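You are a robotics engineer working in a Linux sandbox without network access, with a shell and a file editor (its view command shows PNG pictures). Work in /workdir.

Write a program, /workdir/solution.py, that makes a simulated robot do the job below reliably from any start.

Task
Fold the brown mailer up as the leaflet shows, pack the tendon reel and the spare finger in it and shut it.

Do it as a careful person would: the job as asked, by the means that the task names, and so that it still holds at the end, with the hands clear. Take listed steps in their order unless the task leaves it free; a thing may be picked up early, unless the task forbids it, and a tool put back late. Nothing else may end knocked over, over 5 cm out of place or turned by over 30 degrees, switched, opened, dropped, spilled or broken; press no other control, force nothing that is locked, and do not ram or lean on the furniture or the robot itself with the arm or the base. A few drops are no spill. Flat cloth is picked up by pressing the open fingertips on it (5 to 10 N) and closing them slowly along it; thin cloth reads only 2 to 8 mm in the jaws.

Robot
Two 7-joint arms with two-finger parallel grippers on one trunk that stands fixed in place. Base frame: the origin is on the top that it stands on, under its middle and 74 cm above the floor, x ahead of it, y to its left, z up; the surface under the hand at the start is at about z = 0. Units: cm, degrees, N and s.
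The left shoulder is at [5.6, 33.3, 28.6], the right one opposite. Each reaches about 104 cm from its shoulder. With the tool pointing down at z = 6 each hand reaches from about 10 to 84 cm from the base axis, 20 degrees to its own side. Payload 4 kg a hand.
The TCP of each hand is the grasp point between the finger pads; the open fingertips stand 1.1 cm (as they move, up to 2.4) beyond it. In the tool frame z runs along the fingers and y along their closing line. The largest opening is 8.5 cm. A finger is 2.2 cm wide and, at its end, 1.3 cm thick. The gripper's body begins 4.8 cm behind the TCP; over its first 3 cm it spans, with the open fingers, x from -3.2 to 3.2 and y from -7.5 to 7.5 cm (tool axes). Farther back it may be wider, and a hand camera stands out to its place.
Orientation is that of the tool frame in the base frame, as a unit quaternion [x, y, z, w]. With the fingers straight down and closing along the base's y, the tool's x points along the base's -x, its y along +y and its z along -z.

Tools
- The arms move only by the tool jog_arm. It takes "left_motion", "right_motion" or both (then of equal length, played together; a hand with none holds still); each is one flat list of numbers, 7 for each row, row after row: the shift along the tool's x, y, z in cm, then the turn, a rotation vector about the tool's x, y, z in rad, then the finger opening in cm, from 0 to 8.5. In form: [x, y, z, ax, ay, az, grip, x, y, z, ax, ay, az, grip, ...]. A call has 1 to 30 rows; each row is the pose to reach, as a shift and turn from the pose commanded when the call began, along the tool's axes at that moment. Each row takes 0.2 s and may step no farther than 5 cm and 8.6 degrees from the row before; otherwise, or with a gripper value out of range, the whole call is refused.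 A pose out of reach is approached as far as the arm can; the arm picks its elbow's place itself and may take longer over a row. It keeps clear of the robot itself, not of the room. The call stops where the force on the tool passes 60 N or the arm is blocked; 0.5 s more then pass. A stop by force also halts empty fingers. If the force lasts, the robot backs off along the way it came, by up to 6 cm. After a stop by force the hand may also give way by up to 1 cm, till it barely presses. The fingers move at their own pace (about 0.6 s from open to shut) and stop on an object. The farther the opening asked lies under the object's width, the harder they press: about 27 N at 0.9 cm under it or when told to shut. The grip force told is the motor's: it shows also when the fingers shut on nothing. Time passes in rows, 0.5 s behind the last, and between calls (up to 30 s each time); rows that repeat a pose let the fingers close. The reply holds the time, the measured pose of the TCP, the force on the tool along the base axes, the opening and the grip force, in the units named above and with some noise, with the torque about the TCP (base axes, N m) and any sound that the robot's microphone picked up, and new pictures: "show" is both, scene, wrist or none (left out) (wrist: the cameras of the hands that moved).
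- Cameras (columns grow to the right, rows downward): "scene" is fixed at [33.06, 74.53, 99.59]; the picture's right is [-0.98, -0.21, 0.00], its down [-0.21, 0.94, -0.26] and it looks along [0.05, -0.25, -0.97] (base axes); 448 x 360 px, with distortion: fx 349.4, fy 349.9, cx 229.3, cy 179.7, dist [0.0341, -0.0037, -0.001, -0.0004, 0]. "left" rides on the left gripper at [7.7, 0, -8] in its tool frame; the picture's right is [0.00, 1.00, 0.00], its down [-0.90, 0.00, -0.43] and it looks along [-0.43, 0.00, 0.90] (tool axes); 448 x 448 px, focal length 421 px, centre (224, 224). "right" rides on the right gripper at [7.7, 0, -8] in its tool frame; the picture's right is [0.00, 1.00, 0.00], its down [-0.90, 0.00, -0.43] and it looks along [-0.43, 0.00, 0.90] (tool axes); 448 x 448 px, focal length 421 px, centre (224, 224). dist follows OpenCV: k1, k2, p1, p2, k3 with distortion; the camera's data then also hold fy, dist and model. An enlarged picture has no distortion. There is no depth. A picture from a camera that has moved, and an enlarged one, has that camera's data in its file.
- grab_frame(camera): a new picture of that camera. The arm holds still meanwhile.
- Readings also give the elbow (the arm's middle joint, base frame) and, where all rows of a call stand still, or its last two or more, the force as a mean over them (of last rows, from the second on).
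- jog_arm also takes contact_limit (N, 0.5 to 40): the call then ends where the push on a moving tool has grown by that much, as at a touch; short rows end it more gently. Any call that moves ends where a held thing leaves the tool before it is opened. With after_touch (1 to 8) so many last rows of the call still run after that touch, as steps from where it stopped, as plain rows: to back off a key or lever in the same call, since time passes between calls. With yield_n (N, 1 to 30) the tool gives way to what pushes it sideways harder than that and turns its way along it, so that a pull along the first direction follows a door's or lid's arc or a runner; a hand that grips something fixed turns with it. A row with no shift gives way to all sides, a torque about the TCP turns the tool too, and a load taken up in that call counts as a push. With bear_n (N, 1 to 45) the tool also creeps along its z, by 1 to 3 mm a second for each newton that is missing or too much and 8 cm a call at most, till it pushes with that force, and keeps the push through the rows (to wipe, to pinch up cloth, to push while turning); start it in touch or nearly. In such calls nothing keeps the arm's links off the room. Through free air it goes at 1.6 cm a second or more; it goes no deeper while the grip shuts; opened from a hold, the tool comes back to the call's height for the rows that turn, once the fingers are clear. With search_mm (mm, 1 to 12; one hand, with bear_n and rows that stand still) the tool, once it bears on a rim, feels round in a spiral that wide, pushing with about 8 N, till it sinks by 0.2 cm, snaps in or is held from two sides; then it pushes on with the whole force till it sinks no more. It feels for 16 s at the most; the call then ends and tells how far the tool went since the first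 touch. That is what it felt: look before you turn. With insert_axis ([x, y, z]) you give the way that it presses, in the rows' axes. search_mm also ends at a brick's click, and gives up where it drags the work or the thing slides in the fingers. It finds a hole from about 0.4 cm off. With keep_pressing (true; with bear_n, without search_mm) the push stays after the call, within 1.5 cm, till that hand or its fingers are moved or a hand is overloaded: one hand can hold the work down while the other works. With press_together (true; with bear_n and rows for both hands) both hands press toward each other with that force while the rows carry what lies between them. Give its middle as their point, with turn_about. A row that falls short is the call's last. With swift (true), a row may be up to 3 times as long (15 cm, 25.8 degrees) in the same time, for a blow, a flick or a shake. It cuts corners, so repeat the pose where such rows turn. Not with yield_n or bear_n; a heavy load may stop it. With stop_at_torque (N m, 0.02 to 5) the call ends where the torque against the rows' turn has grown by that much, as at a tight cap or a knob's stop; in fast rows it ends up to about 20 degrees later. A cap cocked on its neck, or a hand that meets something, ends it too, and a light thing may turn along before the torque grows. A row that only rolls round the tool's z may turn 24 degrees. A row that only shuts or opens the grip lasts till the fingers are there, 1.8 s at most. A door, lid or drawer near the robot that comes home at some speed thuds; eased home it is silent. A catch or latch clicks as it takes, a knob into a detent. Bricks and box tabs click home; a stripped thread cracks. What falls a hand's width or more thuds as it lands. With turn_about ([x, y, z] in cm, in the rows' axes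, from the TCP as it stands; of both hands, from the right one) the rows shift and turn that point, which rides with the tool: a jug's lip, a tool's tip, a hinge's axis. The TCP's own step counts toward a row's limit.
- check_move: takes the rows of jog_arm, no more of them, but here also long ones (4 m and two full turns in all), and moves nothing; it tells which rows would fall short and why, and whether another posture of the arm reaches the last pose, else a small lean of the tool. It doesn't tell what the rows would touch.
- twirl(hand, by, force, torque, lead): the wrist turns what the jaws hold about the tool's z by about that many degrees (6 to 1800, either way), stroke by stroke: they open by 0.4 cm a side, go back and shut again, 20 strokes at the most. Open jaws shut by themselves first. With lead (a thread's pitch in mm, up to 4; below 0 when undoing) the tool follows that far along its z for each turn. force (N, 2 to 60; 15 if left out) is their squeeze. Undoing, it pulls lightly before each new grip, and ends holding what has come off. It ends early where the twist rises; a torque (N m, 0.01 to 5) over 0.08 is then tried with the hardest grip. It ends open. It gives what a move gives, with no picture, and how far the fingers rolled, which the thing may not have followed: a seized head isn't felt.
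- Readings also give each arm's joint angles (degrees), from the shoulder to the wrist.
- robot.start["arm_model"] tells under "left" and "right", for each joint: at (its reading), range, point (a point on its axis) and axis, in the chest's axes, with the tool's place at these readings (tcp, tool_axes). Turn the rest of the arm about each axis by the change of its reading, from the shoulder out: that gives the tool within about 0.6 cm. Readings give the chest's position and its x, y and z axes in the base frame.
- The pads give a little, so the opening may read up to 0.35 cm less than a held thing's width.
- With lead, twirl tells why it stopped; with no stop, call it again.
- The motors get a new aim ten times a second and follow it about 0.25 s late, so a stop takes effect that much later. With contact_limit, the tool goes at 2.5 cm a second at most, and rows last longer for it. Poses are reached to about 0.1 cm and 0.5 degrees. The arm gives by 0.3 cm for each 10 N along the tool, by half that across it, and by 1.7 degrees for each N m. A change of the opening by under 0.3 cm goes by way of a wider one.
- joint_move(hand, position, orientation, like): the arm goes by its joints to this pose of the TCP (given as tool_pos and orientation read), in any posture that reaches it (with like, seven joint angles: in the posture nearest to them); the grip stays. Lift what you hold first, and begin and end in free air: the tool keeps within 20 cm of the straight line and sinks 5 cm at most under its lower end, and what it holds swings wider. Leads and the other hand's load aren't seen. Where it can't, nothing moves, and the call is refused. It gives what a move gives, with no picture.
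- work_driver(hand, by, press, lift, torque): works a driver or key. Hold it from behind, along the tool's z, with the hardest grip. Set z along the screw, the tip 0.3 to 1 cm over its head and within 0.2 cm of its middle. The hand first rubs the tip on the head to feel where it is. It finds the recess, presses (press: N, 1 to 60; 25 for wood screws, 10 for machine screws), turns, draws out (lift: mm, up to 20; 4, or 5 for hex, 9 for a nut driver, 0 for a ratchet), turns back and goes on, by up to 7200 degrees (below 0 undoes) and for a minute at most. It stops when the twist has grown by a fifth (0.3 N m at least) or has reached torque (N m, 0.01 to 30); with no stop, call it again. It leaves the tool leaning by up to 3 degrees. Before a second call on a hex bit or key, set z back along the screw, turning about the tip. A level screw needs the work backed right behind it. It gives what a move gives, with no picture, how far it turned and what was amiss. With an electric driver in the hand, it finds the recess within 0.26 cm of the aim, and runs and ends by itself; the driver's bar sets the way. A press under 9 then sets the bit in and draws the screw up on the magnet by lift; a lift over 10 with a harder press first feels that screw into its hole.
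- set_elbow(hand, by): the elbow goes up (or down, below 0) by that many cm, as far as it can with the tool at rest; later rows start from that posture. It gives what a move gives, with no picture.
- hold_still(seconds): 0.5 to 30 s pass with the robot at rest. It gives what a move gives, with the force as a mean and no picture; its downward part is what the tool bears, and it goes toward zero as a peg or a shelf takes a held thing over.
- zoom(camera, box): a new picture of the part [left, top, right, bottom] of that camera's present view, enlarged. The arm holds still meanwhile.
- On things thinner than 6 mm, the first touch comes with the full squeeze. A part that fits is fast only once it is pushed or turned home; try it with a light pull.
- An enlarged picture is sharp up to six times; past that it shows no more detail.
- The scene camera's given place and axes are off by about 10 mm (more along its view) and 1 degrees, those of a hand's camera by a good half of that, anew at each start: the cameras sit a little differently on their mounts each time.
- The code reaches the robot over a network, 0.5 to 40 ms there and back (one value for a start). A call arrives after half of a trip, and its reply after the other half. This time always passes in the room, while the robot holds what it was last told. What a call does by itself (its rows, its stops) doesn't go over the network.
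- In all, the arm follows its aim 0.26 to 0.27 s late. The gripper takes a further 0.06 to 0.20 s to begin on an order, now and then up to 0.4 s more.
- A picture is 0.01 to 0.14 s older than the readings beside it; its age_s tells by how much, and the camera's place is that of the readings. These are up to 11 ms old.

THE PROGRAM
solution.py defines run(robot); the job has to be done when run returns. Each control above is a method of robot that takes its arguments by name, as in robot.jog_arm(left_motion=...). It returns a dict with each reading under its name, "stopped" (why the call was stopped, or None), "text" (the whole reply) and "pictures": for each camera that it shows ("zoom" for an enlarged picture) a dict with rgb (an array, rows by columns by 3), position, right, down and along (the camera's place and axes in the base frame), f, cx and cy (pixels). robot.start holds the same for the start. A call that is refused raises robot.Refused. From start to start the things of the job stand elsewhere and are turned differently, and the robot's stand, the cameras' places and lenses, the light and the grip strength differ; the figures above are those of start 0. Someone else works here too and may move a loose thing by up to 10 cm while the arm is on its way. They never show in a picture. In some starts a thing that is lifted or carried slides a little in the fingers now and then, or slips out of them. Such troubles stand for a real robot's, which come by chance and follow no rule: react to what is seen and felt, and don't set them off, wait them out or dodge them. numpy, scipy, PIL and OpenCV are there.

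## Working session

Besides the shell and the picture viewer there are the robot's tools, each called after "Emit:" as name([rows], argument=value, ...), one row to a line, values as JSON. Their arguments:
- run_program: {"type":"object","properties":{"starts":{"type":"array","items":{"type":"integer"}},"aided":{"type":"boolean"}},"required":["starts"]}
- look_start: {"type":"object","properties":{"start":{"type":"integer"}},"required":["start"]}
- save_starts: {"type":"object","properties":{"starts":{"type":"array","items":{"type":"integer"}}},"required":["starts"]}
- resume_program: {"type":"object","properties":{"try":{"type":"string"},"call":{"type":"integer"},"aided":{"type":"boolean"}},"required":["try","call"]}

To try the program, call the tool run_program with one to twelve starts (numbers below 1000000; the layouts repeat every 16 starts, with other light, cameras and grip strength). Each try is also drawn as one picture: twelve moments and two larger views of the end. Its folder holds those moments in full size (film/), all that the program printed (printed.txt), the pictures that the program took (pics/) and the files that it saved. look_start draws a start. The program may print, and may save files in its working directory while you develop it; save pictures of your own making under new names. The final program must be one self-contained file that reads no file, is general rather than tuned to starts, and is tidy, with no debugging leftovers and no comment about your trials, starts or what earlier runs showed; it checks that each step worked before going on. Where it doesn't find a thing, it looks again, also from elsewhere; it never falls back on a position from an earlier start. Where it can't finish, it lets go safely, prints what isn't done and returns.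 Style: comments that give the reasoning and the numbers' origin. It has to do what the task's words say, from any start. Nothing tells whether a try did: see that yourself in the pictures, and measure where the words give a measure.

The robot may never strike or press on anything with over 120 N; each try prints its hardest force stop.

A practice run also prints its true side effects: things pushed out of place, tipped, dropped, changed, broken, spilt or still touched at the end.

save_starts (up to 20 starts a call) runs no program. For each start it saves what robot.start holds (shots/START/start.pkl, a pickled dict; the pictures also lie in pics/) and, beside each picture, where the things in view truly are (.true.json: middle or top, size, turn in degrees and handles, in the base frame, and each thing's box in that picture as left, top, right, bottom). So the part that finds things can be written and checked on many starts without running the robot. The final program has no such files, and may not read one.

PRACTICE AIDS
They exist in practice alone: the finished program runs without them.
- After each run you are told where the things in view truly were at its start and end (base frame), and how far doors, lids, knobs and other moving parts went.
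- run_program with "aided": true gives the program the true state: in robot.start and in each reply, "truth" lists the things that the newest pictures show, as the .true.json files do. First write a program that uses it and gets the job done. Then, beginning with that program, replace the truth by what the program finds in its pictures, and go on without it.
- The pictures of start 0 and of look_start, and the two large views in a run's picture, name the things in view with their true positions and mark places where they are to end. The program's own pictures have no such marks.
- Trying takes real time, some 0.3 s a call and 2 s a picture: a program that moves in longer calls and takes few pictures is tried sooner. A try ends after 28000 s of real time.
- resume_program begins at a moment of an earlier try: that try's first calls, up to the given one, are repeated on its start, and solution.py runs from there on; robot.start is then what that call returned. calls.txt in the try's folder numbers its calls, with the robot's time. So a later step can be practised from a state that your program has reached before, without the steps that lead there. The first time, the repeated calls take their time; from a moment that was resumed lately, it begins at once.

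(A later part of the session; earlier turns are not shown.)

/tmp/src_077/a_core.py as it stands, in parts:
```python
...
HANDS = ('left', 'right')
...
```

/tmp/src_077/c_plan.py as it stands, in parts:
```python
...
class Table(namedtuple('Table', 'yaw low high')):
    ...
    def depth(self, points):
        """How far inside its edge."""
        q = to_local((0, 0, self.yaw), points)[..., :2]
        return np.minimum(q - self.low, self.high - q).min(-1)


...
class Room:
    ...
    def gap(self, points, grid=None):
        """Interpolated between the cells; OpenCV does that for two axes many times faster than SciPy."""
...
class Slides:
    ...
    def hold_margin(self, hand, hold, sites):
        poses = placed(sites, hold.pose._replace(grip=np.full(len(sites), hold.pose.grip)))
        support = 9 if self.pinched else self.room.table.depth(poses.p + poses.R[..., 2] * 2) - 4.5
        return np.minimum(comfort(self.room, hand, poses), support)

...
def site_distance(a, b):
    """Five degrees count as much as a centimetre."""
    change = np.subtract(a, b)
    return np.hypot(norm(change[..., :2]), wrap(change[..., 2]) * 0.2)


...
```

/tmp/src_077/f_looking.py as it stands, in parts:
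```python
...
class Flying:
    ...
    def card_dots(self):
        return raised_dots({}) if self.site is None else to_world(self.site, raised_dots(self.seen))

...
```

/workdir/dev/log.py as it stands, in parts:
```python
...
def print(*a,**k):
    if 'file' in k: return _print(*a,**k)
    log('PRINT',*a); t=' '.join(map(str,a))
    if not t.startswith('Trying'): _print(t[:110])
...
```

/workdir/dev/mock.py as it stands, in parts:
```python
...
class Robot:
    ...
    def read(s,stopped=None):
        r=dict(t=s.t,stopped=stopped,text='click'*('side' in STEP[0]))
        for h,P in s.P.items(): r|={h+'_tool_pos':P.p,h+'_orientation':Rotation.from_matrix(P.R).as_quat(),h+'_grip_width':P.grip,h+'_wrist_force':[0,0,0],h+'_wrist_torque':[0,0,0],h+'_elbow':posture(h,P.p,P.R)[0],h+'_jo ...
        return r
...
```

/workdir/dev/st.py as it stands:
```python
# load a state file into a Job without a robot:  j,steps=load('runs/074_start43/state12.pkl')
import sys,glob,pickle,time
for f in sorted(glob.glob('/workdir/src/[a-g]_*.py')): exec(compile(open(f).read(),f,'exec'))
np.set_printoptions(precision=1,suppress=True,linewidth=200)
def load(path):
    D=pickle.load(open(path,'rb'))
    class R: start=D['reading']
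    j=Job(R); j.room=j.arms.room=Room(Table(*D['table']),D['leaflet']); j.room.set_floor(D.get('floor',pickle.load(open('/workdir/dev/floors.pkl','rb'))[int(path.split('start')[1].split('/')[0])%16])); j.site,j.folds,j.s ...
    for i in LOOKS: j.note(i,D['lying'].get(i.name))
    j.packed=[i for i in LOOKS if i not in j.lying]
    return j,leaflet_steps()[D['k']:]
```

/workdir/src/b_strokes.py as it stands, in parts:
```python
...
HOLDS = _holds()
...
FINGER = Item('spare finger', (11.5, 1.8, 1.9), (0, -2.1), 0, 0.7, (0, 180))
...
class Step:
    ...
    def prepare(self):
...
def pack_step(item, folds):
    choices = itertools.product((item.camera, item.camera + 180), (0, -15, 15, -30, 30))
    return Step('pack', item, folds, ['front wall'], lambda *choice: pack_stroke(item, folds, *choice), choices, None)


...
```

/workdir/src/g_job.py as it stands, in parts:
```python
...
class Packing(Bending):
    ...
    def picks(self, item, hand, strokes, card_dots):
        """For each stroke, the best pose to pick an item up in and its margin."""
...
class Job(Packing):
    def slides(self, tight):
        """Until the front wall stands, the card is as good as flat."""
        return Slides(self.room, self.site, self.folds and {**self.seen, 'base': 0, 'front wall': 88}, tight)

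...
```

```bash
cd /workdir && cut -c1-170 /tmp/mock/12/log.txt | grep -v -e find -e glance | head -60; echo ------; cut -c1-170 /tmp/mock/11/log.txt | grep -v -e find -e glance | tail -50; ls /tmp/mock/11 /tmp/mock/12
```

```text
calibration views 6
  22s c8 survey [ 17.5  20.1 -76. ] [0. 0. 0.] Table(yaw=-135, low=array([-65.5, -26. ]), high=array([54.5, 44. ])) [  47.7    7.7 -130. ] [(array([ 27.2,  47.2, -86. ]),
  22s c8 == 0 raise the front wall [4s] [ 17.5  20.1 -76. ]
  22s c8       no route 1 left [-40.  41.  30.  14. -14. -20.] [-37.  22.   7.  25.  24.  81.] 0 0.0s
  36s c13   hold left base [3.1 3.6 0.7] lean 35 g 6.30
  36s c13   bend right m 2.3 axis [-0. -0.  1.] cam [ 0. -1.  0.] tip [  2.6 -12.2   0. ]
  59s c24 == 1 raise the back wall [8s] [ 17.5  20.1 -76. ]
  59s c25   set aside spare finger
  62s c27   item spare finger [ 27.2  47.2 -86. ] 1.00 [0. 0. 0.]
  84s c36   touch True z 4.03 of 3.33 [0. 0. 0.] [0. 0. 0.]
  89s c40   item spare finger [ 29.67 -15.33   4.03] 1.00 [0. 0. 0.]
  89s c40   now at [ 29.67 -15.33   4.03] 16.0
  89s c40   set aside tendon reel
  97s c42   item tendon reel [  40.1   41.9 -162. ] 1.00 [0. 0. 0.]
 114s c50   touch True z 3.11 of 2.41 [0. 0. 0.] [0. 0. 0.]
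 119s c54   item tendon reel [ 24.   -24.     3.11] 1.00 [0. 0. 0.]
 119s c54   now at [ 24.   -24.     3.11] 22.8
 119s c54   slide 32.0 [ 17.5  20.1 -76. ] [32.5 26.1 34. ]
 127s c57   hold left pinch [ 4.1 -5.1  3.4] lean 15 g 0.23
 159s c69   hold right flap [-17.6  -0.    0.4] lean 20 g 6.35
 159s c69   bend left m 1.8 axis [ 0.2 -0.   1. ] cam [ 0. -1. -0.] tip [ 3.1 27.8  0.2]
 184s c80 == 2 set the back wall upright [55s] [32.5 26.1 34. ]
 197s c85   hold right flap [-17.6  -0.    0.4] lean 20 g 6.35
 197s c85   bend left m 1.8 axis [0.2 0.2 0.9] cam [ 1.  -0.1 -0.2] tip [ 7.  11.  15.4]
 233s c97 == 3 fold in the left back ear [57s] [32.5 26.1 34. ]
 233s c97   slide 31.0 [32.5 26.1 34. ] [ 23.5  47.1 304. ]
 242s c102   hold left pinch [ 2.7 -5.1  3.3] lean 30 g 0.23
 258s c109   hold right pinch [ 2.7 -5.1  3.3] lean 30 g 0.23
 287s c120   hold right pinch [ 2.7 -5.1  3.3] lean 30 g 0.23
 287s c120   bend left m 2.5 axis [-0.8  0.1  0.6] cam [-0.6  0.  -0.8] tip [-10.2   9.4   3.7]
 300s c125 == 4 fold in the left front ear [79s] [ 23.5  47.1 -56. ]
 304s c126   bend left m 1.8 axis [-0.3  0.3  0.9] cam [-0.  -1.   0.3] tip [-12.7  -6.3   3.4]
 316s c130 == 5 fold in the right back ear [80s] [ 23.5  47.1 -56. ]
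 319s c132   slide 8.0 [ 23.5  47.1 -56. ] [ 17.5  44.1 294. ]
 326s c136   hold left pinch [-2.7 -5.1  3.3] lean 30 g 0.23
 349s c147   hold left pinch [-4.2 -5.1  3.3] lean 30 g 0.23
 349s c147   bend right m 1.0 axis [0.7 0.2 0.6] cam [-0.7  0.   0.7] tip [10.1  9.4  3.6]
 362s c152 == 6 fold in the right front ear [94s] [ 17.5  44.1 -66. ]
 365s c153   bend right m 1.3 axis [0.3 0.  1. ] cam [ 0.5  0.9 -0.2] tip [12.9 -6.6  3. ]
 376s c157 == 7 raise the right side [95s] [ 17.5  44.1 -66. ]
 379s c158   bend right m 1.3 axis [ 0.3 -0.2  0.9] cam [0.1 1.  0.2] tip [17.5  3.6 -0.6]
 400s c166 == 8 roll in and lock the right side [95s] [ 17.5  44.1 -66. ]
 402s c168   slide 37.0 [ 17.5  44.1 -66. ] [32.5 23.1 24. ]
 406s c171   hold left pinch [-2.7 -5.1  3.3] lean 30 g 0.23
 410s c174   TROUBLE no hand can slide the card any further
 418s c179   NOT DONE
 418s c179 PRINT Trying again to roll in and lock the right side: no hand can slide the card any further.
 418s c179   slide 34.0 [ 20.83  43.77 -64.33] [32.83 22.77 25.67]
 418s c179   TROUBLE no hand can slide the card any further
 421s c181   NOT DONE
 421s c181 PRINT Trying again to roll in and lock the right side: no hand can slide the card any further.
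 421s c181   slide 34.0 [ 20.83  43.77 -64.33] [32.83 22.77 25.67]
 421s c181   TROUBLE no hand can slide the card any further
 423s c183   NOT DONE
 423s c183 PRINT Trying again to roll in and lock the right side: no hand can slide the card any further.
 423s c183   slide 34.0 [ 20.83  43.77 -64.33] [32.83 22.77 25.67]
 423s c183   TROUBLE no hand can slide the card any further
 426s c185   NOT DONE
 426s c185 PRINT Trying again to roll in and lock the right side: no hand can slide the card any further.
 426s c185   slide 34.0 [ 20.83  43.77 -64.33] [32.83 22.77 25.67]
------
 300s c114   hold left pinch [ 4.1 -5.1  3.4] lean 15 g 0.23
 329s c126   hold right pinch [-4.1 -5.1  3.4] lean 15 g 0.23
 329s c126   bend left m 1.9 axis [0.7 0.2 0.6] cam [-0.7  0.4  0.6] tip [10.4  9.4  3.3]
 343s c131 == 6 fold in the right front ear [52s] [28.4 26.  56. ]
 351s c133   bend left m 1.9 axis [0.3 0.  1. ] cam [-0.5 -0.9  0.2] tip [12.9 -6.6  3. ]
 363s c137 == 7 raise the right side [54s] [28.4 26.  56. ]
 366s c138   bend left m 1.9 axis [ 0.3 -0.2  0.9] cam [-0.1 -1.  -0.2] tip [17.5  3.6 -0.6]
 387s c146 == 8 roll in and lock the right side [55s] [28.4 26.  56. ]
 395s c152   hold right pinch [-5.6 -5.1  3.4] lean 15 g 0.23
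 395s c152   bend left m 0.9 axis [-0.  -0.2  1. ] cam [ 0.  -1.  -0.2] tip [18.4  2.3  8. ]
 410s c158 == 9 raise the left side [56s] [28.4 26.  56. ]
 422s c164   hold left pinch [ 2.7 -5.1  3.3] lean 30 g 0.23
 422s c164   bend right m 0.9 axis [-0.3  0.2  0.9] cam [ 0.1  1.  -0.2] tip [-17.5  -3.6  -0.6]
 443s c172 == 10 roll in and lock the left side [57s] [28.4 26.  56. ]
 451s c174   bend right m 1.2 axis [-0. -0.  1.] cam [ 0. -1.  0.] tip [-18.4  -0.    7.7]
 465s c180 == 11 pack the tendon reel [58s] [28.4 26.  56. ]
 471s c183   item tendon reel [29.9 56.1 11. ] 1.00 [0. 0. 0.]
 486s c191   touch True z 3.32 of 2.62 [0. 0. 0.] [0. 0. 0.]
 491s c195   item tendon reel [27.63 27.72  0.  ] 1.00 [0. 0. 0.]
 491s c195 == 12 pack the spare finger [61s] [28.4 26.  56. ]
 491s c197   set aside spare finger
 491s c197   TROUBLE the left hand cannot get at the spare finger
 500s c202   item spare finger [ 46.9  53.6 -49. ] 1.00 [0. 0. 0.]
 500s c202   NOT DONE
 500s c202 PRINT Trying again to pack the spare finger: the left hand cannot get at the spare finger.
 500s c204   set aside spare finger
 500s c204   TROUBLE the left hand cannot get at the spare finger
 509s c210   item spare finger [ 46.9  53.6 -49. ] 1.00 [0. 0. 0.]
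 509s c210   NOT DONE
 509s c210 PRINT Trying again to pack the spare finger: the left hand cannot get at the spare finger.
 509s c212   set aside spare finger
 509s c212   TROUBLE the left hand cannot get at the spare finger
 518s c218   item spare finger [ 46.9  53.6 -49. ] 1.00 [0. 0. 0.]
 518s c218   NOT DONE
 518s c218 PRINT Trying again to pack the spare finger: the left hand cannot get at the spare finger.
 518s c221   set aside spare finger
 518s c221   TROUBLE the left hand cannot get at the spare finger
 527s c227   item spare finger [ 46.9  53.6 -49. ] 1.00 [0. 0. 0.]
 527s c227   NOT DONE
 527s c227 PRINT Trying again to pack the spare finger: the left hand cannot get at the spare finger.
 527s c229   set aside spare finger
 527s c229   TROUBLE the left hand cannot get at the spare finger
 536s c235   item spare finger [ 46.9  53.6 -49. ] 1.00 [0. 0. 0.]
 536s c235   NOT DONE
 536s c235 PRINT Trying again to pack the spare finger: the left hand cannot get at the spare finger.
 536s c237   set aside spare finger
 536s c237   TROUBLE the left hand cannot get at the spare finger
 545s c243   item spare finger [ 46.9  53.6 -49. ] 1.00 [0. 0. 0.]
 545s c243   NOT DONE
 545s c243 PRINT Trying again to pack the spare finger: the left hand cannot get at the spare finger.
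/tmp/mock/11:
log.txt
moves.pkl
route1.pkl
state0.pkl
state1.pkl
state10.pkl
state11.pkl
state12.pkl
state2.pkl
state3.pkl
state4.pkl
state5.pkl
state6.pkl
state7.pkl
state8.pkl
state9.pkl

/tmp/mock/12:
log.txt
moves.pkl
route1.pkl
route10.pkl
route11.pkl
route12.pkl
route13.pkl
route14.pkl
route15.pkl
route16.pkl
route17.pkl
route18.pkl
route19.pkl
route2.pkl
route20.pkl
route21.pkl
route22.pkl
route23.pkl
route24.pkl
route3.pkl
route4.pkl
route5.pkl
route6.pkl
route7.pkl
route8.pkl
route9.pkl
state0.pkl
state1.pkl
state10.pkl
state11.pkl
state12.pkl
state13.pkl
state14.pkl
state15.pkl
state16.pkl
state2.pkl
state3.pkl
state4.pkl
state5.pkl
state6.pkl
state7.pkl
state8.pkl
state9.pkl
```

```bash
cd /workdir && cat src/f_looking.py
```

```text
# ---------------------------------------------------------------------------- getting about

class Flying:
    """Takes the hands through the air, past all that is known to be there."""

    def __init__(self, robot):
        self.room = Room()
        self.arms = Arms(robot, self.room)
        self.site = None                  # of the mailer
        self.seen = {}                    # its fold angles, as last seen
        self.held = None                  # (hand, hold) while it is being held
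        self.random = np.random.default_rng(0)
        self.pondering_since = None       # processor time at which the search for the next flight began

    def card_dots(self):
        return raised_dots({}) if self.site is None else to_world(self.site, raised_dots(self.seen))

    def fly(self, hand, route):
        arms = self.arms
        # The route's poses are 1.5 cm apart: take longer strides except next to its ends.
        rows = [pose for k, pose in enumerate(route, 1 - len(route))
                if k % (2 if min(-k, k + len(route)) < 7 else 3) == 0]
        arms.settle(hand)
        stopped = arms.move(hand, rows)
        there = arms.pose(hand)
        if stopped and stopped != 'out of reach':
            raise Trouble(f'the {hand} hand was stopped on its way: {stopped}')
        if norm(there.p - route[-1].p) > 1 or norm(rotvec(there.R.T @ route[-1].R)) > 0.06:
            raise Stuck(f'the {hand} hand did not get where it was sent')
        arms.raise_elbow(hand, 6.5)
        arms.settle(hand)
        if arms.is_wound_up(hand):
            raise Stuck(f'the {hand} shoulder is wound up')

    def unwind(self, hand):
        """The upper arm is upright when the tool points down 31 cm from the column and 34 cm high."""
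        arms, row = self.arms, polar(hand, self.arms.pose(hand))
        for turn in (0, -15, 15, -35, 35):
            goal = picked(from_polar(hand, [[row[0] + turn, 31, 34, 0, 0, np.clip(row[5], -130, 130)]], arms.aim[hand].grip), 0)
            route = comfort(self.room, hand, stacked([goal]))[0] > 1 and self.route(hand, arms.pose(hand), goal, arms.balls(OTHER[hand]))
            if route:
                with contextlib.suppress(Stuck):
                    self.fly(hand, route)
                return arms.unwind(hand)

    def route(self, hand, start, goal, other_balls):
        """A load is taken over the table if there is such a way: it is to land there should it slip out."""
        self.arms.refresh()
        self.pondering_since, load = self.pondering_since or time.process_time(), self.arms.loads.get(hand, ())
        routes = (air_route(self.room, hand, start, goal, other_balls, self.card_dots(), load, over_table, self.random, self.pondering_since + 25)
                  for over_table in ((True, False) if len(load) else [False]))
        return next(filter(None, routes), None)

    def try_flights(self, flights):
        """Do these (hand, goal) flights one after the other, provided that there is a way for all."""
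        arms, routes = self.arms, []
        for hand, _ in flights:
            if arms.is_wound_up(hand):
                self.unwind(hand)
        poses, balls = ({hand: get(hand) for hand in HANDS} for get in (arms.pose, arms.balls))
        for hand, goal in flights:
            routes.append(self.route(hand, poses[hand], goal, balls[OTHER[hand]]))
            if routes[-1] is None:
                return False
            poses[hand], balls[hand] = goal, arm_balls(hand, *goal)[0]
        self.pondering_since = None
        try:
            for (hand, _), route in zip(flights, routes):
                self.fly(hand, route)
        except Stuck:
            return False
        return True

    def asides(self, hand, poses):
        """A few flights that put an idle hand where the other one can take these poses, and best fly straight to them."""
        arms, mover = self.arms, OTHER[hand]
        way = from_polar(mover, np.linspace(polar(mover, arms.pose(mover)), polar(mover, picked(poses, 0)), 6), OPEN)
        there = np.concatenate([arm_balls(mover, *poses)[0], arms.balls(mover)[None]])
        wide, near = (resting_poses(self.room, hand, arms.aim[hand], avoid) for avoid in (np.concatenate([there, arm_balls(mover, *way)[0]]), there))
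        return [(hand, pose) for pose in wide[:16:15] + near[:16:15]]

    def part(self):
        """Take the hands back to their own sides, once they have got in each other's way."""
        self.pondering_since = None
        homes = {hand: from_polar(hand, [(-SIGN[hand] * 30, 34, 34, 0, 0, 0)], self.arms.aim[hand].grip) for hand in HANDS}
        flights = [(hand, pose) for hand in HANDS for pose in resting_poses(
            self.room, hand, picked(homes[hand], 0), arm_balls(OTHER[hand], *homes[OTHER[hand]])[0])[:1]]
        return self.try_flights(flights) or self.try_flights(flights[::-1])

    def rise(self):
        """Take the free hands well above the card, unless the other one is busy."""
        for hand in HANDS:
            if not (self.held or self.arms.loads) and self.arms.pose(hand).p[2] < 24:
                any(self.try_flights([aside]) for aside in self.asides(hand, stacked([self.arms.pose(OTHER[hand])])))

    def travel(self, hand, goal, then=None):
        """Fly one hand; the other one steps aside if it is in the way.

        `then` are the poses that this hand is to work through, with the other one above the card's reach.
        """
        idle, poses = OTHER[hand], stacked([goal] if then is None else some(then, min(len(then), 12)))

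        def got_there():
            clear = (balls_gap(self.arms.balls(idle), ARM_RADII, arm_balls(hand, *poses)[0], ARM_RADII).min() > 3
                     and (then is None or self.arms.pose(idle).p[2] > 25))
            return ((clear and self.try_flights([(hand, goal)]))
                    or any(self.try_flights([aside, (hand, goal)]) for aside in self.asides(idle, poses)))

        return got_there() or (then is not None and self.part() and got_there())

    def meet(self, goals):
        """Fly both hands to their goals, in whichever order leaves room."""
        orders = [[(hand, goals[hand]) for hand in order] for order in (HANDS, HANDS[::-1])]
        return (any(self.try_flights(order) for order in orders)
                or any(self.try_flights([aside, first, second]) for first, second in orders
                       for aside in self.asides(second[0], stacked([first[1]]))[::2])
                or (self.part() and any(self.try_flights(order) for order in orders)))


# ---------------------------------------------------------------------------- looking

class Looking(Flying):
    """Finds things with the hands' cameras; the fixed one is too coarse for the card's edges."""

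    def __init__(self, robot):
        super().__init__(robot)
        self.lenses = {hand: Lens() for hand in HANDS}
        self.lying = {}                   # the sites of the items that are still on the table

    def view(self, hand):
        picture = self.arms.call('grab_frame', camera=hand)['pictures'][hand]
        return View(picture, robot_balls(*map(self.arms.balls, HANDS)), self.lenses[hand])

    def look_round(self, inwards):
        """Six pictures from each hand, turned round high up and this far towards the robot's middle."""
        arms, rows, views = self.arms, {}, []
        middle = np.mean([[SHOULDER[hand], arms.pose(hand).p] for hand in HANDS], (0, 1))
        for hand in HANDS:
            pose = arms.pose(hand)
            rows[hand] = polar(hand, pose._replace(p=pose.p + inwards * unit((middle - pose.p) * [1, 1, 0])))
            rows[hand][1:5] = np.clip(rows[hand][1], 28, 44), 44, 0, 0
            arms.shift(hand, Z * max(38 - pose.p[2], 0))
            if not self.try_flights([(hand, picked(from_polar(hand, [rows[hand]], OPEN), 0))]):
                rows[hand] = polar(hand, arms.pose(hand))
        for hand, row in rows.items():
            for roll in np.arange(-150, 151, 60) * (-1 if row[5] > 0 else 1):
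                goal = np.r_[row[:5], roll]
                arms.move(hand, [Pose(*pose) for pose in zip(*from_polar(hand, polar_line(row, goal)[::-4][::-1], OPEN))])
                views.append(self.view(hand))
                row = goal
            self.lenses[hand].wood = self.lenses[hand].wood or table_colour(views[-6:])
        return views

    def survey(self):
        """Find the blank, the table, the leaflet and the items."""
        views = []
        for inwards in (10, 16, -12):
            views += self.look_round(inwards)
            site, match = find(views, card_pattern({}))
            if match > 0.5:
                self.site = fit_card(views, site, {}, calibrate=True).site
                table = find_table(views, self.site)
                leaflet, match = find(views, LEAFLET, table, None, (table.yaw, 25))
                if match > 0.5:
                    break
        else:
            raise Trouble('the blank and its leaflet were not found')
        self.room = self.arms.room = Room(table, leaflet)
        for item in LOOKS:
            self.note(item, find_item(views, item, table)[0])
        # The flat blank is a known pattern: seen from several sides, it shows how each camera sits on its mount.
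        close = []
        for hand in HANDS * 3:
            close += self.look_at_card(close, [hand])
        fit = fit_card(views + close, self.site, {}, calibrate=True)
        self.site = fit.site
        self.room.set_floor(mosaic(views + close, 'floor', self.room.level_cells()) > 0)
        if fit.share < 0.75:
            self.find_card()
        for item in LOOKS:
            self.locate(item)

    def look_at(self, target, distance, hands=HANDS, unlike=(), worth=None):
        """A list with one picture of the target, from another side than the views `unlike`; or an empty one.

        `worth` tells how many cm of travel a camera's place is worth.
        """
        worth = worth or (lambda camera: 300 * camera.sees(target + ring(5, 0)).mean())
        arms, poses, options = self.arms, looking_poses(target, distance), []
        busy = set(arms.loads) | set(self.held[:1] if self.held else ())
        for hand in set(hands) - busy:
            now, other = polar(hand, arms.pose(hand)), arms.balls(OTHER[hand])
            for k in np.nonzero(comfort(self.room, hand, poses) > 1)[0]:
                pose = picked(poses, k)
                balls = arm_balls(hand, *pose)[0]
                crowded, camera = balls_gap(balls, ARM_RADII, other, ARM_RADII) < 3, hand_camera(pose, robot_balls(balls, other))
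                if not (crowded and busy):
                    novel = min([0.7 * distance] + [norm(camera.p - view.p) for view in unlike]) / distance
                    cost = norm((polar(hand, pose) - now) * POLAR_CM) + 60 * crowded
                    options.append((cost - 150 * novel - worth(camera), hand, k))
        for _, hand, k in sorted(options)[:12:2]:
            if self.try_flights([(hand, picked(poses, k))]) if busy else self.travel(hand, picked(poses, k)):
                return [self.view(hand)]
        return []

    def look_at_card(self, unlike, hands=HANDS, names=(), wide=False):
        """A picture with many of the card's edges in it, above all those of the panels named."""
        sets = [points[shows] for points, _, shows in (card_edges(self.seen, part) for part in (PANELS, family(names)) if part)]
        sets[0] = sets[0][::3]
        middle = np.mean([(points.min(0) + points.max(0)) / 2 for points in sets], 0)

        def worth(camera):
            return sum(200 * in_sight(camera, self.site, self.seen, points).mean() for points in sets)

        for distance in (55, 46) if wide else (46, 38, 55) if 'back wall' not in self.seen else (40, 48, 33):
            views = self.look_at(to_world(self.site, middle), distance, hands, unlike, worth)
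            if views:
                return views
        return []

    def find_card(self, step=None):
        """Measure the site and the folds anew, after a try at this step if one is given."""
        self.rise()
        names = step.goal if step else ()
        views = self.look_at_card([], names=names)
        for wide, sure in ((False, SURE), (True, SURE), (True, 0.9 * SURE)):
            views += self.look_at_card(views, names=names, wide=wide)
            if not views:
                continue
            fit = read_card(views, self.site, self.seen, step)
            if fit.share < SURE:                                  # somebody may have moved it
                site = find(views, card_pattern(self.seen), self.room.table, self.site, (self.site[2], 180 if wide else 40))[0]
                fit = max(fit, read_card(views, site, self.seen, step), key=lambda fit: fit.share)
            if fit.share >= sure and fit.doubt < 0.25:
                self.site, self.seen = fit.site, fit.folds
                return
        raise Trouble('the mailer was not found again')

    def card_has_moved(self, hands=HANDS):
        """A glance from where the hands stand.  It only raises the alarm: so close up, few edges show."""
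        views = [self.view(hand) for hand in hands]
        here, elsewhere = (fit_card(views, self.site, self.seen, reach) for reach in (0, 1.5))
        return here.doubt < 9 and (here.share < max(0.6, elsewhere.share - 0.1) or site_distance(here.site, self.site) > 0.6)

    def note(self, item, site):
        """Where an item lies on the table now; None once it is taken."""
        self.lying = {other: place for other, place in {**self.lying, item: site}.items() if place is not None}
        self.mind(self.lying)

    def mind(self, items):
        """Keep clear of just these items."""
        self.room.set_things([Thing(self.lying[item], item.size) for item in items])

    def look_at_spot(self, spot, distance, unlike=(), radius=5):
        """A picture of a spot where an item may lie, from where the card hides least of it."""
        points = to_local(self.site, spot) * [1, 1, 0] + ring(radius, 1.7)
        return self.look_at(spot, distance, unlike=unlike, worth=lambda camera: 300 * in_sight(camera, self.site, self.seen, points).mean())

    def locate(self, item, near=None, insist=True):
        """Find an item close up; failing that from further off, and at last all over the table."""
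        table, near = self.room.table, self.lying[item] if near is None else near
        views, spots = [], level_grid((15, 0), 75, 25).reshape(-1, 3)
        spots = spots[table.depth(spots) > 3]
        spots = [near * [1, 1, 0]] * 2 + list(spots[np.argsort(norm(spots - near * [1, 1, 0]))])
        for spot in [None] + spots[:None if insist else 1]:
            if spot is not None:
                views += self.look_at_spot(spot, 48, views[-1:], 8)
                near, match = find_item(views[-1:], item, table) if views else (near, 0)
                if match < 0.5:
                    continue
            close = self.look_at_spot(near * [1, 1, 0], 26) or self.look_at_spot(near * [1, 1, 0], 34)
            site, match = find_item(close, item, table, near) if close else (near, 0)
            if match > 0.7:
                return self.note(item, site)
        if insist:
            raise Trouble(f'the {item.name} was not found')
```

```bash
cd /workdir && cat > /tmp/t2.py <<'E'
exec(open('/workdir/dev/st.py').read())
import shutil,os
os.makedirs('/tmp/start12',exist_ok=True); shutil.copy('/tmp/mock/12/state8.pkl','/tmp/start12/state8.pkl')
j,steps=load('/tmp/start12/state8.pkl')
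j.site=np.array([20.83,43.77,-64.33])
sl=j.slides(False)
goal=np.argmin(site_distance(sl.sites,[32.83,22.77,25.67]))
route=sl.route(goal)
m={h:np.transpose([sl.hold_margin(h,hold,route) for hold in sl.holds]) for h in HANDS}
for k in range(0,14): print(route[k],[ (m[h][k].max().round(2),m[h][k].argmax()) for h in HANDS])
print(len(sl.holds),len([h for h in HOLDS if h.kind=='pinch']))
E
OMP_NUM_THREADS=1 python /tmp/t2.py &
cat > /tmp/t3.py <<'E'
exec(open('/workdir/dev/st.py').read())
import shutil,os
os.makedirs('/tmp/start11',exist_ok=True); shutil.copy('/tmp/mock/11/state12.pkl','/tmp/start11/state12.pkl')
j,steps=load('/tmp/start11/state12.pkl')
print(j.site,j.lying,j.room.table,j.room.leaflet)
st=steps[0].prepare()
for h in HANDS:
    print(h,[round(m,1) for p,m in j.picks(FINGER,h,st.strokes,j.card_dots())])
    print(h,[round(m,1) for p,m in j.picks(FINGER,h,pack_step(FINGER,{}).prepare().strokes,j.card_dots())])
print(j.room.gap(j.lying[FINGER][None]*[1,1,0]+Z*np.array([[2],[8],[14],[20]]),j.room.furniture), j.room.table.depth(j.lying[FINGER]*[1,1,0]))
E
OMP_NUM_THREADS=1 python /tmp/t3.py; wait; cut -c1-200 /tmp/mock/11/log.txt | head -24; grep -n "^ *11" -A3 dev/tables.py | head; grep -n "def posture" -A40 src/a_core.py
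```

```text
[28.4 26.  56. ] {Item(name='spare finger', size=(11.5, 1.8, 1.9), place=(0, -2.1), camera=0, tips=0.7, yaws=(0, 180)): array([ 46.9,  53.6, -49. ])} Table(yaw=-135, low=array([-75.5, -26. ]), high=array([44.5, 44. ])) [  47.5    7.9 -124. ]
left [np.float64(-0.6), np.float64(-0.7), np.float64(-0.4), np.float64(-0.9), np.float64(-0.3), np.float64(-0.6), np.float64(-0.4), np.float64(-0.7), np.float64(-0.3), np.float64(-0.9)]
left [np.float64(-0.6), np.float64(-0.7), np.float64(-0.4), np.float64(-0.9), np.float64(-0.3), np.float64(-0.6), np.float64(-0.4), np.float64(-0.7), np.float64(-0.3), np.float64(-0.9)]
right [np.float64(-24.7), np.float64(-28.2), np.float64(-21.5), np.float64(-31.8), np.float64(-18.8), np.float64(-24.7), np.float64(-21.5), np.float64(-28.2), np.float64(-18.8), np.float64(-31.8)]
right [np.float64(-24.7), np.float64(-28.2), np.float64(-21.5), np.float64(-31.8), np.float64(-18.8), np.float64(-24.7), np.float64(-21.5), np.float64(-28.2), np.float64(-18.8), np.float64(-31.8)]
[7.  7.  7.  7.8] 4.435768490751968
[ 20.8  43.8 -64.3] [(np.float64(0.62), np.int64(11)), (np.float64(-0.48), np.int64(21))]
[ 21.2  43.5 -63.2] [(np.float64(0.06), np.int64(11)), (np.float64(0.01), np.int64(21))]
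[ 21.5  43.2 -62. ] [(np.float64(-0.5), np.int64(11)), (np.float64(0.59), np.int64(21))]
[ 21.8  42.8 -60.9] [(np.float64(-1.08), np.int64(11)), (np.float64(1.18), np.int64(21))]
[ 22.2  42.5 -59.7] [(np.float64(-1.65), np.int64(11)), (np.float64(1.76), np.int64(21))]
[ 22.5  42.2 -58.6] [(np.float64(-2.23), np.int64(11)), (np.float64(2.39), np.int64(21))]
[ 22.8  41.9 -57.4] [(np.float64(-2.82), np.int64(11)), (np.float64(3.04), np.int64(21))]
[ 23.2  41.6 -56.3] [(np.float64(-3.41), np.int64(11)), (np.float64(3.67), np.int64(21))]
[ 23.5  41.3 -55.1] [(np.float64(-3.35), np.int64(15)), (np.float64(4.33), np.int64(21))]
[ 23.8  41.  -53.9] [(np.float64(-2.74), np.int64(15)), (np.float64(5.0), np.int64(21))]
[ 24.2  40.7 -52.8] [(np.float64(-2.13), np.int64(15)), (np.float64(5.66), np.int64(21))]
[ 24.5  40.4 -51.6] [(np.float64(-1.52), np.int64(15)), (np.float64(6.33), np.int64(21))]
[ 24.8  40.1 -50.5] [(np.float64(-0.91), np.int64(15)), (np.float64(7.01), np.int64(21))]
[ 25.2  39.8 -49.3] [(np.float64(-0.3), np.int64(15)), (np.float64(7.7), np.int64(21))]
22 48
calibration views 6
  21s c7 survey [ 24.4  33.  -64. ] [0. 0. 0.] Table(yaw=-135, low=array([-75.5, -26. ]), high=array([44.5, 44. ])) [  47.5    7.9 -124. ] [(array([ 46.9,  53.6, -49. ]), array([0., 0., 0.])), (array(
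  21s c7 == 0 raise the front wall [3s] [ 24.4  33.  -64. ]
  21s c7       no route 1 left [51. 39. 15.  0. 20.  9.] [ 2. 24.  7. 20. 29. 54.] 0 0.0s
  29s c9   glance1 prior [0. 0. 0.] fit [0. 0. 0.] 1.00/0.10 free 1.00 
  35s c12   hold left base [3.1 3.6 0.7] lean 35 g 6.30
  35s c12   bend right m 2.4 axis [0.5 0.2 0.9] cam [ 0.   1.  -0.2] tip [  4.9 -12.2   0.5]
  59s c23   find2 prior [0. 0. 0.] err [0. 0. 0.] 1.00/0.10 b=0 fw=74 
  59s c23 == 1 raise the back wall [5s] [ 24.4  33.  -64. ]
  61s c24   item spare finger [ 46.9  53.6 -49. ] 1.00 [0. 0. 0.]
  63s c25   item tendon reel [29.9 56.1 11. ] 1.00 [0. 0. 0.]
  63s c25   slide 1.0 [ 24.4  33.  -64. ] [ 25.4  32.  -64. ]
  71s c27   glance3 prior [0. 0. 0.] fit [0. 0. 0.] 1.00/0.10 free 1.00 
  73s c29   hold right pinch [ 5.5 -5.1  3.4] lean 0 g 0.23
  83s c35   find4 prior [0. 0. 0.] err [0. 0. 0.] 1.00/0.10  
  96s c38   glance5 prior [0. 0. 0.] fit [0. 0. 0.] 1.00/0.10 free 1.00 
 101s c41   hold right flap [17.6 -0.   0.4] lean 20 g 6.35
 101s c41   bend left m 1.1 axis [ 0.2 -0.   1. ] cam [ 0. -1. -0.] tip [ 3.1 27.8  0.2]
 128s c52   find6 prior [0. 0. 0.] err [0. 0. 0.] 1.00/0.10 b=0 fw=73 bw=56 lid=20 
 128s c52 == 2 set the back wall upright [14s] [ 25.4  32.  -64. ]
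 146s c56   glance7 prior [0. 0. 0.] fit [0. 0. 0.] 1.00/0.10 free 1.00 
 151s c59   hold right flap [17.7 -0.   0.9] lean 35 g 5.00
 151s c59   bend left m 1.8 axis [0.2 0.2 0.9] cam [ 1.  -0.1 -0.2] tip [ 7.  11.  15.4]
 190s c71   find8 prior [0. 0. 0.] err [0. 0. 0.] 1.00/0.10 b=0 fw=73 bw=88 lid=-43 lbe=-46 rbe=-46 
265:def posture(hand, p, R):
266-    """Elbow, wrist and ease of the arm with its elbow up, as the robot carries it.
267-
268-    Ease is the least margin to a joint's limit, in cm or in steps of 3 to 5 degrees; it is
269-    negative where the pose should not be asked for.
270-    """
271-    axis = R[..., 2]
272-    wrist = p - WRIST * axis
273-    span = norm(wrist - SHOULDER[hand])
274-    towards = (wrist - SHOULDER[hand]) / span[..., None]
275-    level = norm(towards[..., :2]) + 1e-9
276-    cosine = np.clip((UPPER_ARM ** 2 + span ** 2 - FOREARM ** 2) / (2 * UPPER_ARM * span), -1, 1)
277-    up = (Z - towards * towards[..., 2:]) / level[..., None]
278-    elbow = SHOULDER[hand] + UPPER_ARM * (towards * cosine[..., None] + up * np.sqrt(1 - cosine ** 2)[..., None])
279-    fore = np.einsum('...i,...ij->...j', unit(wrist - elbow), R)     # the forearm in tool axes
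280-    bend = np.degrees(np.arccos(np.clip(fore[..., 2], -1, 1)))       # joint 6
281-    roll = heading(fore)                                             # joint 7
282-    sideways = (towards[..., 0] * axis[..., 1] - towards[..., 1] * axis[..., 0]) / level
283-    under = (unit(wrist - elbow) * up).sum(-1) * (axis * towards).sum(-1) \
284-        - (unit(wrist - elbow) * towards).sum(-1) * (axis * up).sum(-1)
285-    twist = np.degrees(np.arctan2(abs(sideways), under))             # joint 5
286-    ease = np.minimum.reduce([71.5 - span, span - 25.5, span * level - 12,
287-                              (113 - bend) / 3, (bend - 14) / 3, (160 - abs(roll)) / 4, (110 - twist) / 5,
288-                              (165 - abs(heading(towards))) / 5])
289-    return elbow, wrist, ease
290-
291-
292-def arm_balls(hand, p, R, grip, elbow=None):
293-    """Centres of the balls of hand, forearm and upper arm (ARM_RADII), and the arm's ease."""
294-    usual, wrist, ease = posture(hand, p, R)
295-    elbow = (usual if elbow is None else elbow)[..., None, :]
296-    fore = elbow + (wrist[..., None, :] - elbow) * np.linspace(0, 0.8, 5)[:, None]
297-    upper = SHOULDER[hand] + (elbow - SHOULDER[hand]) * np.linspace(0.17, 0.83, 5)[:, None]
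298-    return np.concatenate([hand_balls(p, R, grip), fore, upper], -2), ease
299-
300-
301-def balls_gap(a, a_radii, b, b_radii):
302-    """Least gap between two sets of balls; leading axes broadcast."""
303-    squared = (a ** 2).sum(-1)[..., :, None] + (b ** 2).sum(-1)[..., None, :] - 2 * a @ np.swapaxes(b, -1, -2)
304-    return (np.sqrt(np.maximum(squared, 0)) - a_radii[:, None] - b_radii).min((-1, -2))
305-
```

```bash
cd /workdir && for r in runs/076_start59 runs/074_start43; do grep -m1 survey $r/log.txt | cut -c1-330; grep -A12 "== 12" $r/log.txt | cut -c1-150; done; sed -n 175,264p src/a_core.py
```

```text
  72s c51 survey [ 24.51  33.07 -63.82] [0.  0.1 0.2] Table(yaw=-135.0, low=array([-76.5, -26. ]), high=array([41.5, 43. ])) [  47.6     7.93 -124.58] [(array([ 46.94,  53.74, -48.83]), array([-0.1,  0.1,  0.2])), (array([29.95, 56.25,  0.  ]), array([  0.1,   0.1, -11. ]))] [array([ 0.37, -0.33,  0.36, -0.27,  0.24,  0.77]), ar
 852s c382 == 12 pack the spare finger [1895s] [ 33.8  29.  109.6]
 856s c384   item spare finger [ 47.1   53.59 -49.17] 1.00 [ 0.1  0.1 -0.2]
 868s c391   glance30 prior [-0.1 -0.1 -0.4] fit [-0.2 -0.2 -0.4] 0.93/0.04 free 0.93 
 873s c393   touch True z 4.34 of 3.13 [-0.2  0.3 -0.3] [0.6 0.4 0.2]
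 879s c398   item spare finger [ 36.16  29.74 -71.79] 0.98 [ 0.3  0.3 -1.8]
 879s c398   in box [ 0.07 -2.15  1.2 ] -180.0
 879s c398 == 13 bend the left lid wing [1947s] [ 33.8  29.  109.6]
 892s c403   glance31 prior [-0.1  0.  -0.4] fit [-0.1  0.1 -0.7] 0.88/0.05 free 0.88 
 898s c405   hold right lid [ 0.  12.5 12.4] lean 48 g 0.23
 898s c405   bend left m 1.1 axis [-0.4 -0.1  0.9] cam [-0.  -1.  -0.1] tip [-13.5  11.2   7.6]
 900s c406   TROUBLE a finger met the card too early
 922s c416   find32 prior [-0.9 -0.2 -1.6] err [-0.1 -0.2 -0.1] 0.94/0.04 bw=86(86) 
 922s c416   NOT DONE
  87s c48 survey [ 24.34  32.99 -63.51] [ 0.  -0.1  0.5] Table(yaw=-134.75, low=array([-76.5, -26. ]), high=array([43. , 43.5])) [  47.67    7.8  -123.82] [(array([ 46.72,  53.78, -48.84]), array([-0.3,  0. ,  0.2])), (array([29.75, 56.3 ,  0.  ]), array([ -0.1,   0.2, -11. ]))] [array([ 0.11,  0.18,  0.32, -0.13,  0.04,  0.42])
1396s c433 == 12 pack the spare finger [4629s] [32.4 25.6 62.7]
1396s c433   TROUBLE no place where the hands can do it
1438s c439   find28 prior [-0.2  0.  -0.3] err [ 0.   0.1 -0.1] 0.94/0.04 lwt=90(83) liw=90(96) 
1443s c441   item spare finger [ 46.85  53.7  -48.75] 1.00 [-0.1  0.   0.3]
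1443s c441   in box [31.4  -0.16  1.  ] -112.0
1443s c441   NOT DONE
1443s c441 PRINT Trying again to pack the spare finger: no place where the hands can do it.
1443s c441   TROUBLE no place where the hands can do it
1488s c448   find29 prior [ 0.   0.1 -0.1] err [ 0.   0.  -0.1] 0.94/0.04 lwt=90(83) liw=90(96) 
1493s c450   item spare finger [ 46.85  53.74 -48.72] 1.00 [-0.1  0.1  0.3]
1493s c450   in box [31.4  -0.16  1.  ] -112.0
1493s c450   NOT DONE
1493s c450 PRINT Trying again to pack the spare finger: no place where the hands can do it.
    return R @ turn, R @ (pivot - turn @ pivot) + t


def placement(name, folds):
    """(R, t) that take a panel from the flat blank to where these fold angles put it."""
    return _placement(name, *(float(folds.get(crease, 0)) for crease in LINEAGE[name]))


def on_panel(name, flat, folds, level=CARD / 2):
    """Where points of the flat blank are; level 0 is the outer face and CARD the inner one."""
    R, t = placement(name, folds)
    flat = np.asarray(flat, float)
    return flat @ R[:, :2].T + R[:, 2] * level + t


def raised_dots(folds, names=PANELS):
    """Points of the card that stand above the table, in the mailer frame."""
    dots = np.concatenate([on_panel(name, DOTS[name], folds) for name in names])
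    return np.concatenate([dots[dots[:, 2] > 0.5], [[0, 0, -99]]])


# ---------------------------------------------------------------------------- hand and arm
# Sizes in the tool frame, from side views of the gripper and from touching the table with it.

PAD_X, PAD_Y = 1.1, 0.72                  # half width and thickness of a fingertip
OPEN = 8.5
Pose = namedtuple('Pose', 'p R grip')


def tip_z(grip):
    """How far the fingertips stand beyond the TCP; they swing back as they open."""
    return np.interp(grip, [0, 2, 4, 6, 8.5], [2.4, 2.43, 2.25, 1.87, 1.09])


@functools.lru_cache(maxsize=256)
def hand_boxes(grip):
    """The hand as boxes (x0, x1, |y|0, |y|1, z0, z1); the first two are the finger's end."""
    t, h = tip_z(grip), grip / 2
    return np.array([
        (-1.1, 1.1, h, h + 0.72, t - 3.7, t),                    # pad
        (-0.8, 0.8, h + 0.6, h + 1.4, t - 3.6, t - 0.55),        # back of the finger
        (-1.95, 1.95, h + 0.1, h + 1.7, t - 4.8, t - 3.3),       # its joint
        (-0.8, 0.8, h + 1.4, h + 3.1, t - 5.7, t - 4.1),         # its lever
        (-1.95, 1.95, h * 0.7, h + 1.3, -6.5, t - 4.6),          # inner link
        (-1.3, 1.3, 6.0, 7.45, -6.5, -2.9),                      # outer link: stays out when shut
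        (-1.95, 1.95, -1, 2.8, -6.5, -4.8),                      # palm
        (-1.95, 1.95, -1, 7.0, -9.7, -6.3),
        (-5.3, 0, -1, 1.6, -12.5, -8.3),                         # plug
        (-4.0, 4.0, -1, 4.0, -31, -9.5),                         # body and wrist
        (4.0, 10.6, -1, 1.6, -13, -8.0),                         # hand camera
        (3.0, 8.4, -1, 4.9, -17.5, -13.8)], 'f4')                # the wrist's own camera housing


def hand_gap(pose, dots, parts=slice(None)):
    """Least distance, axis by axis, from some parts of the hand to a set of points; 3 cm at most."""
    q = (pose.R.T @ dots.T - (pose.p @ pose.R)[:, None]).astype('f4')
    q[1] = abs(q[1])
    q = q[:, None, (abs(q[0] - 2.6) < 11) & (q[1] < 10.5) & (q[2] < 5.5)]
    b = hand_boxes(pose.grip)[parts].T[:, :, None]
    return float(np.maximum(b[0::2] - q, q - b[1::2]).max(0).min(initial=3))


def lowest_link(pose):
    """Height of the hand's lowest point other than the fingers' ends."""
    b = hand_boxes(pose.grip)[2:]
    x, y, z = pose.R[2]
    return pose.p[2] + ((b[:, :2] * x).min(1) - b[:, 3] * abs(y) + (b[:, 4:] * z).min(1)).min()


# The same hand as balls (x, y, z, radius) for the rougher tests against the room and the other arm.
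BALLS = np.array([(0, s * y, z, r) for s in (1, -1)
                  for y, z, r in ((0.6, 1.0, 1.3), (1.2, -2.0, 2.2), (6.7, -4.0, 1.5), (5.8, -7.6, 2.4))]
                 + [(0, 0, -7, 3.4), (-0.6, 0, -11.5, 5.0), (8.5, 0, -10.2, 2.6), (6, 2.6, -15.6, 2.9),
                    (6, -2.6, -15.6, 2.9), (0, 0, -18, 4.5), (0, 0, -24.5, 4.9), (0, 0, -31, 6.0)])
BALL_SPREAD = np.zeros(len(BALLS))
BALL_SPREAD[[0, 1, 4, 5]] = 0.5, 0.5, -0.5, -0.5                 # the fingers' balls move with the opening
LINK_RADII = np.array([5.3] * 10)
ARM_RADII = np.concatenate([BALLS[:, 3], LINK_RADII])

# The arm, from robot.start['arm_model']: shoulder, upper arm, forearm, wrist centre to TCP.
SHOULDER = {'left': np.array([6, 33, 28.58]), 'right': np.array([6, -33, 28.58])}
UPPER_ARM, FOREARM, WRIST = 42.08, 31.43, 30.95


def hand_balls(p, R, grip):
    fixed = (R.reshape(-1, 3) @ BALLS[:, :3].T).reshape(*R.shape[:-1], len(BALLS))
    spread = R[..., 1:2] * np.asarray(grip)[..., None, None] * BALL_SPREAD
    return np.swapaxes(p[..., None] + fixed + spread, -1, -2)
```

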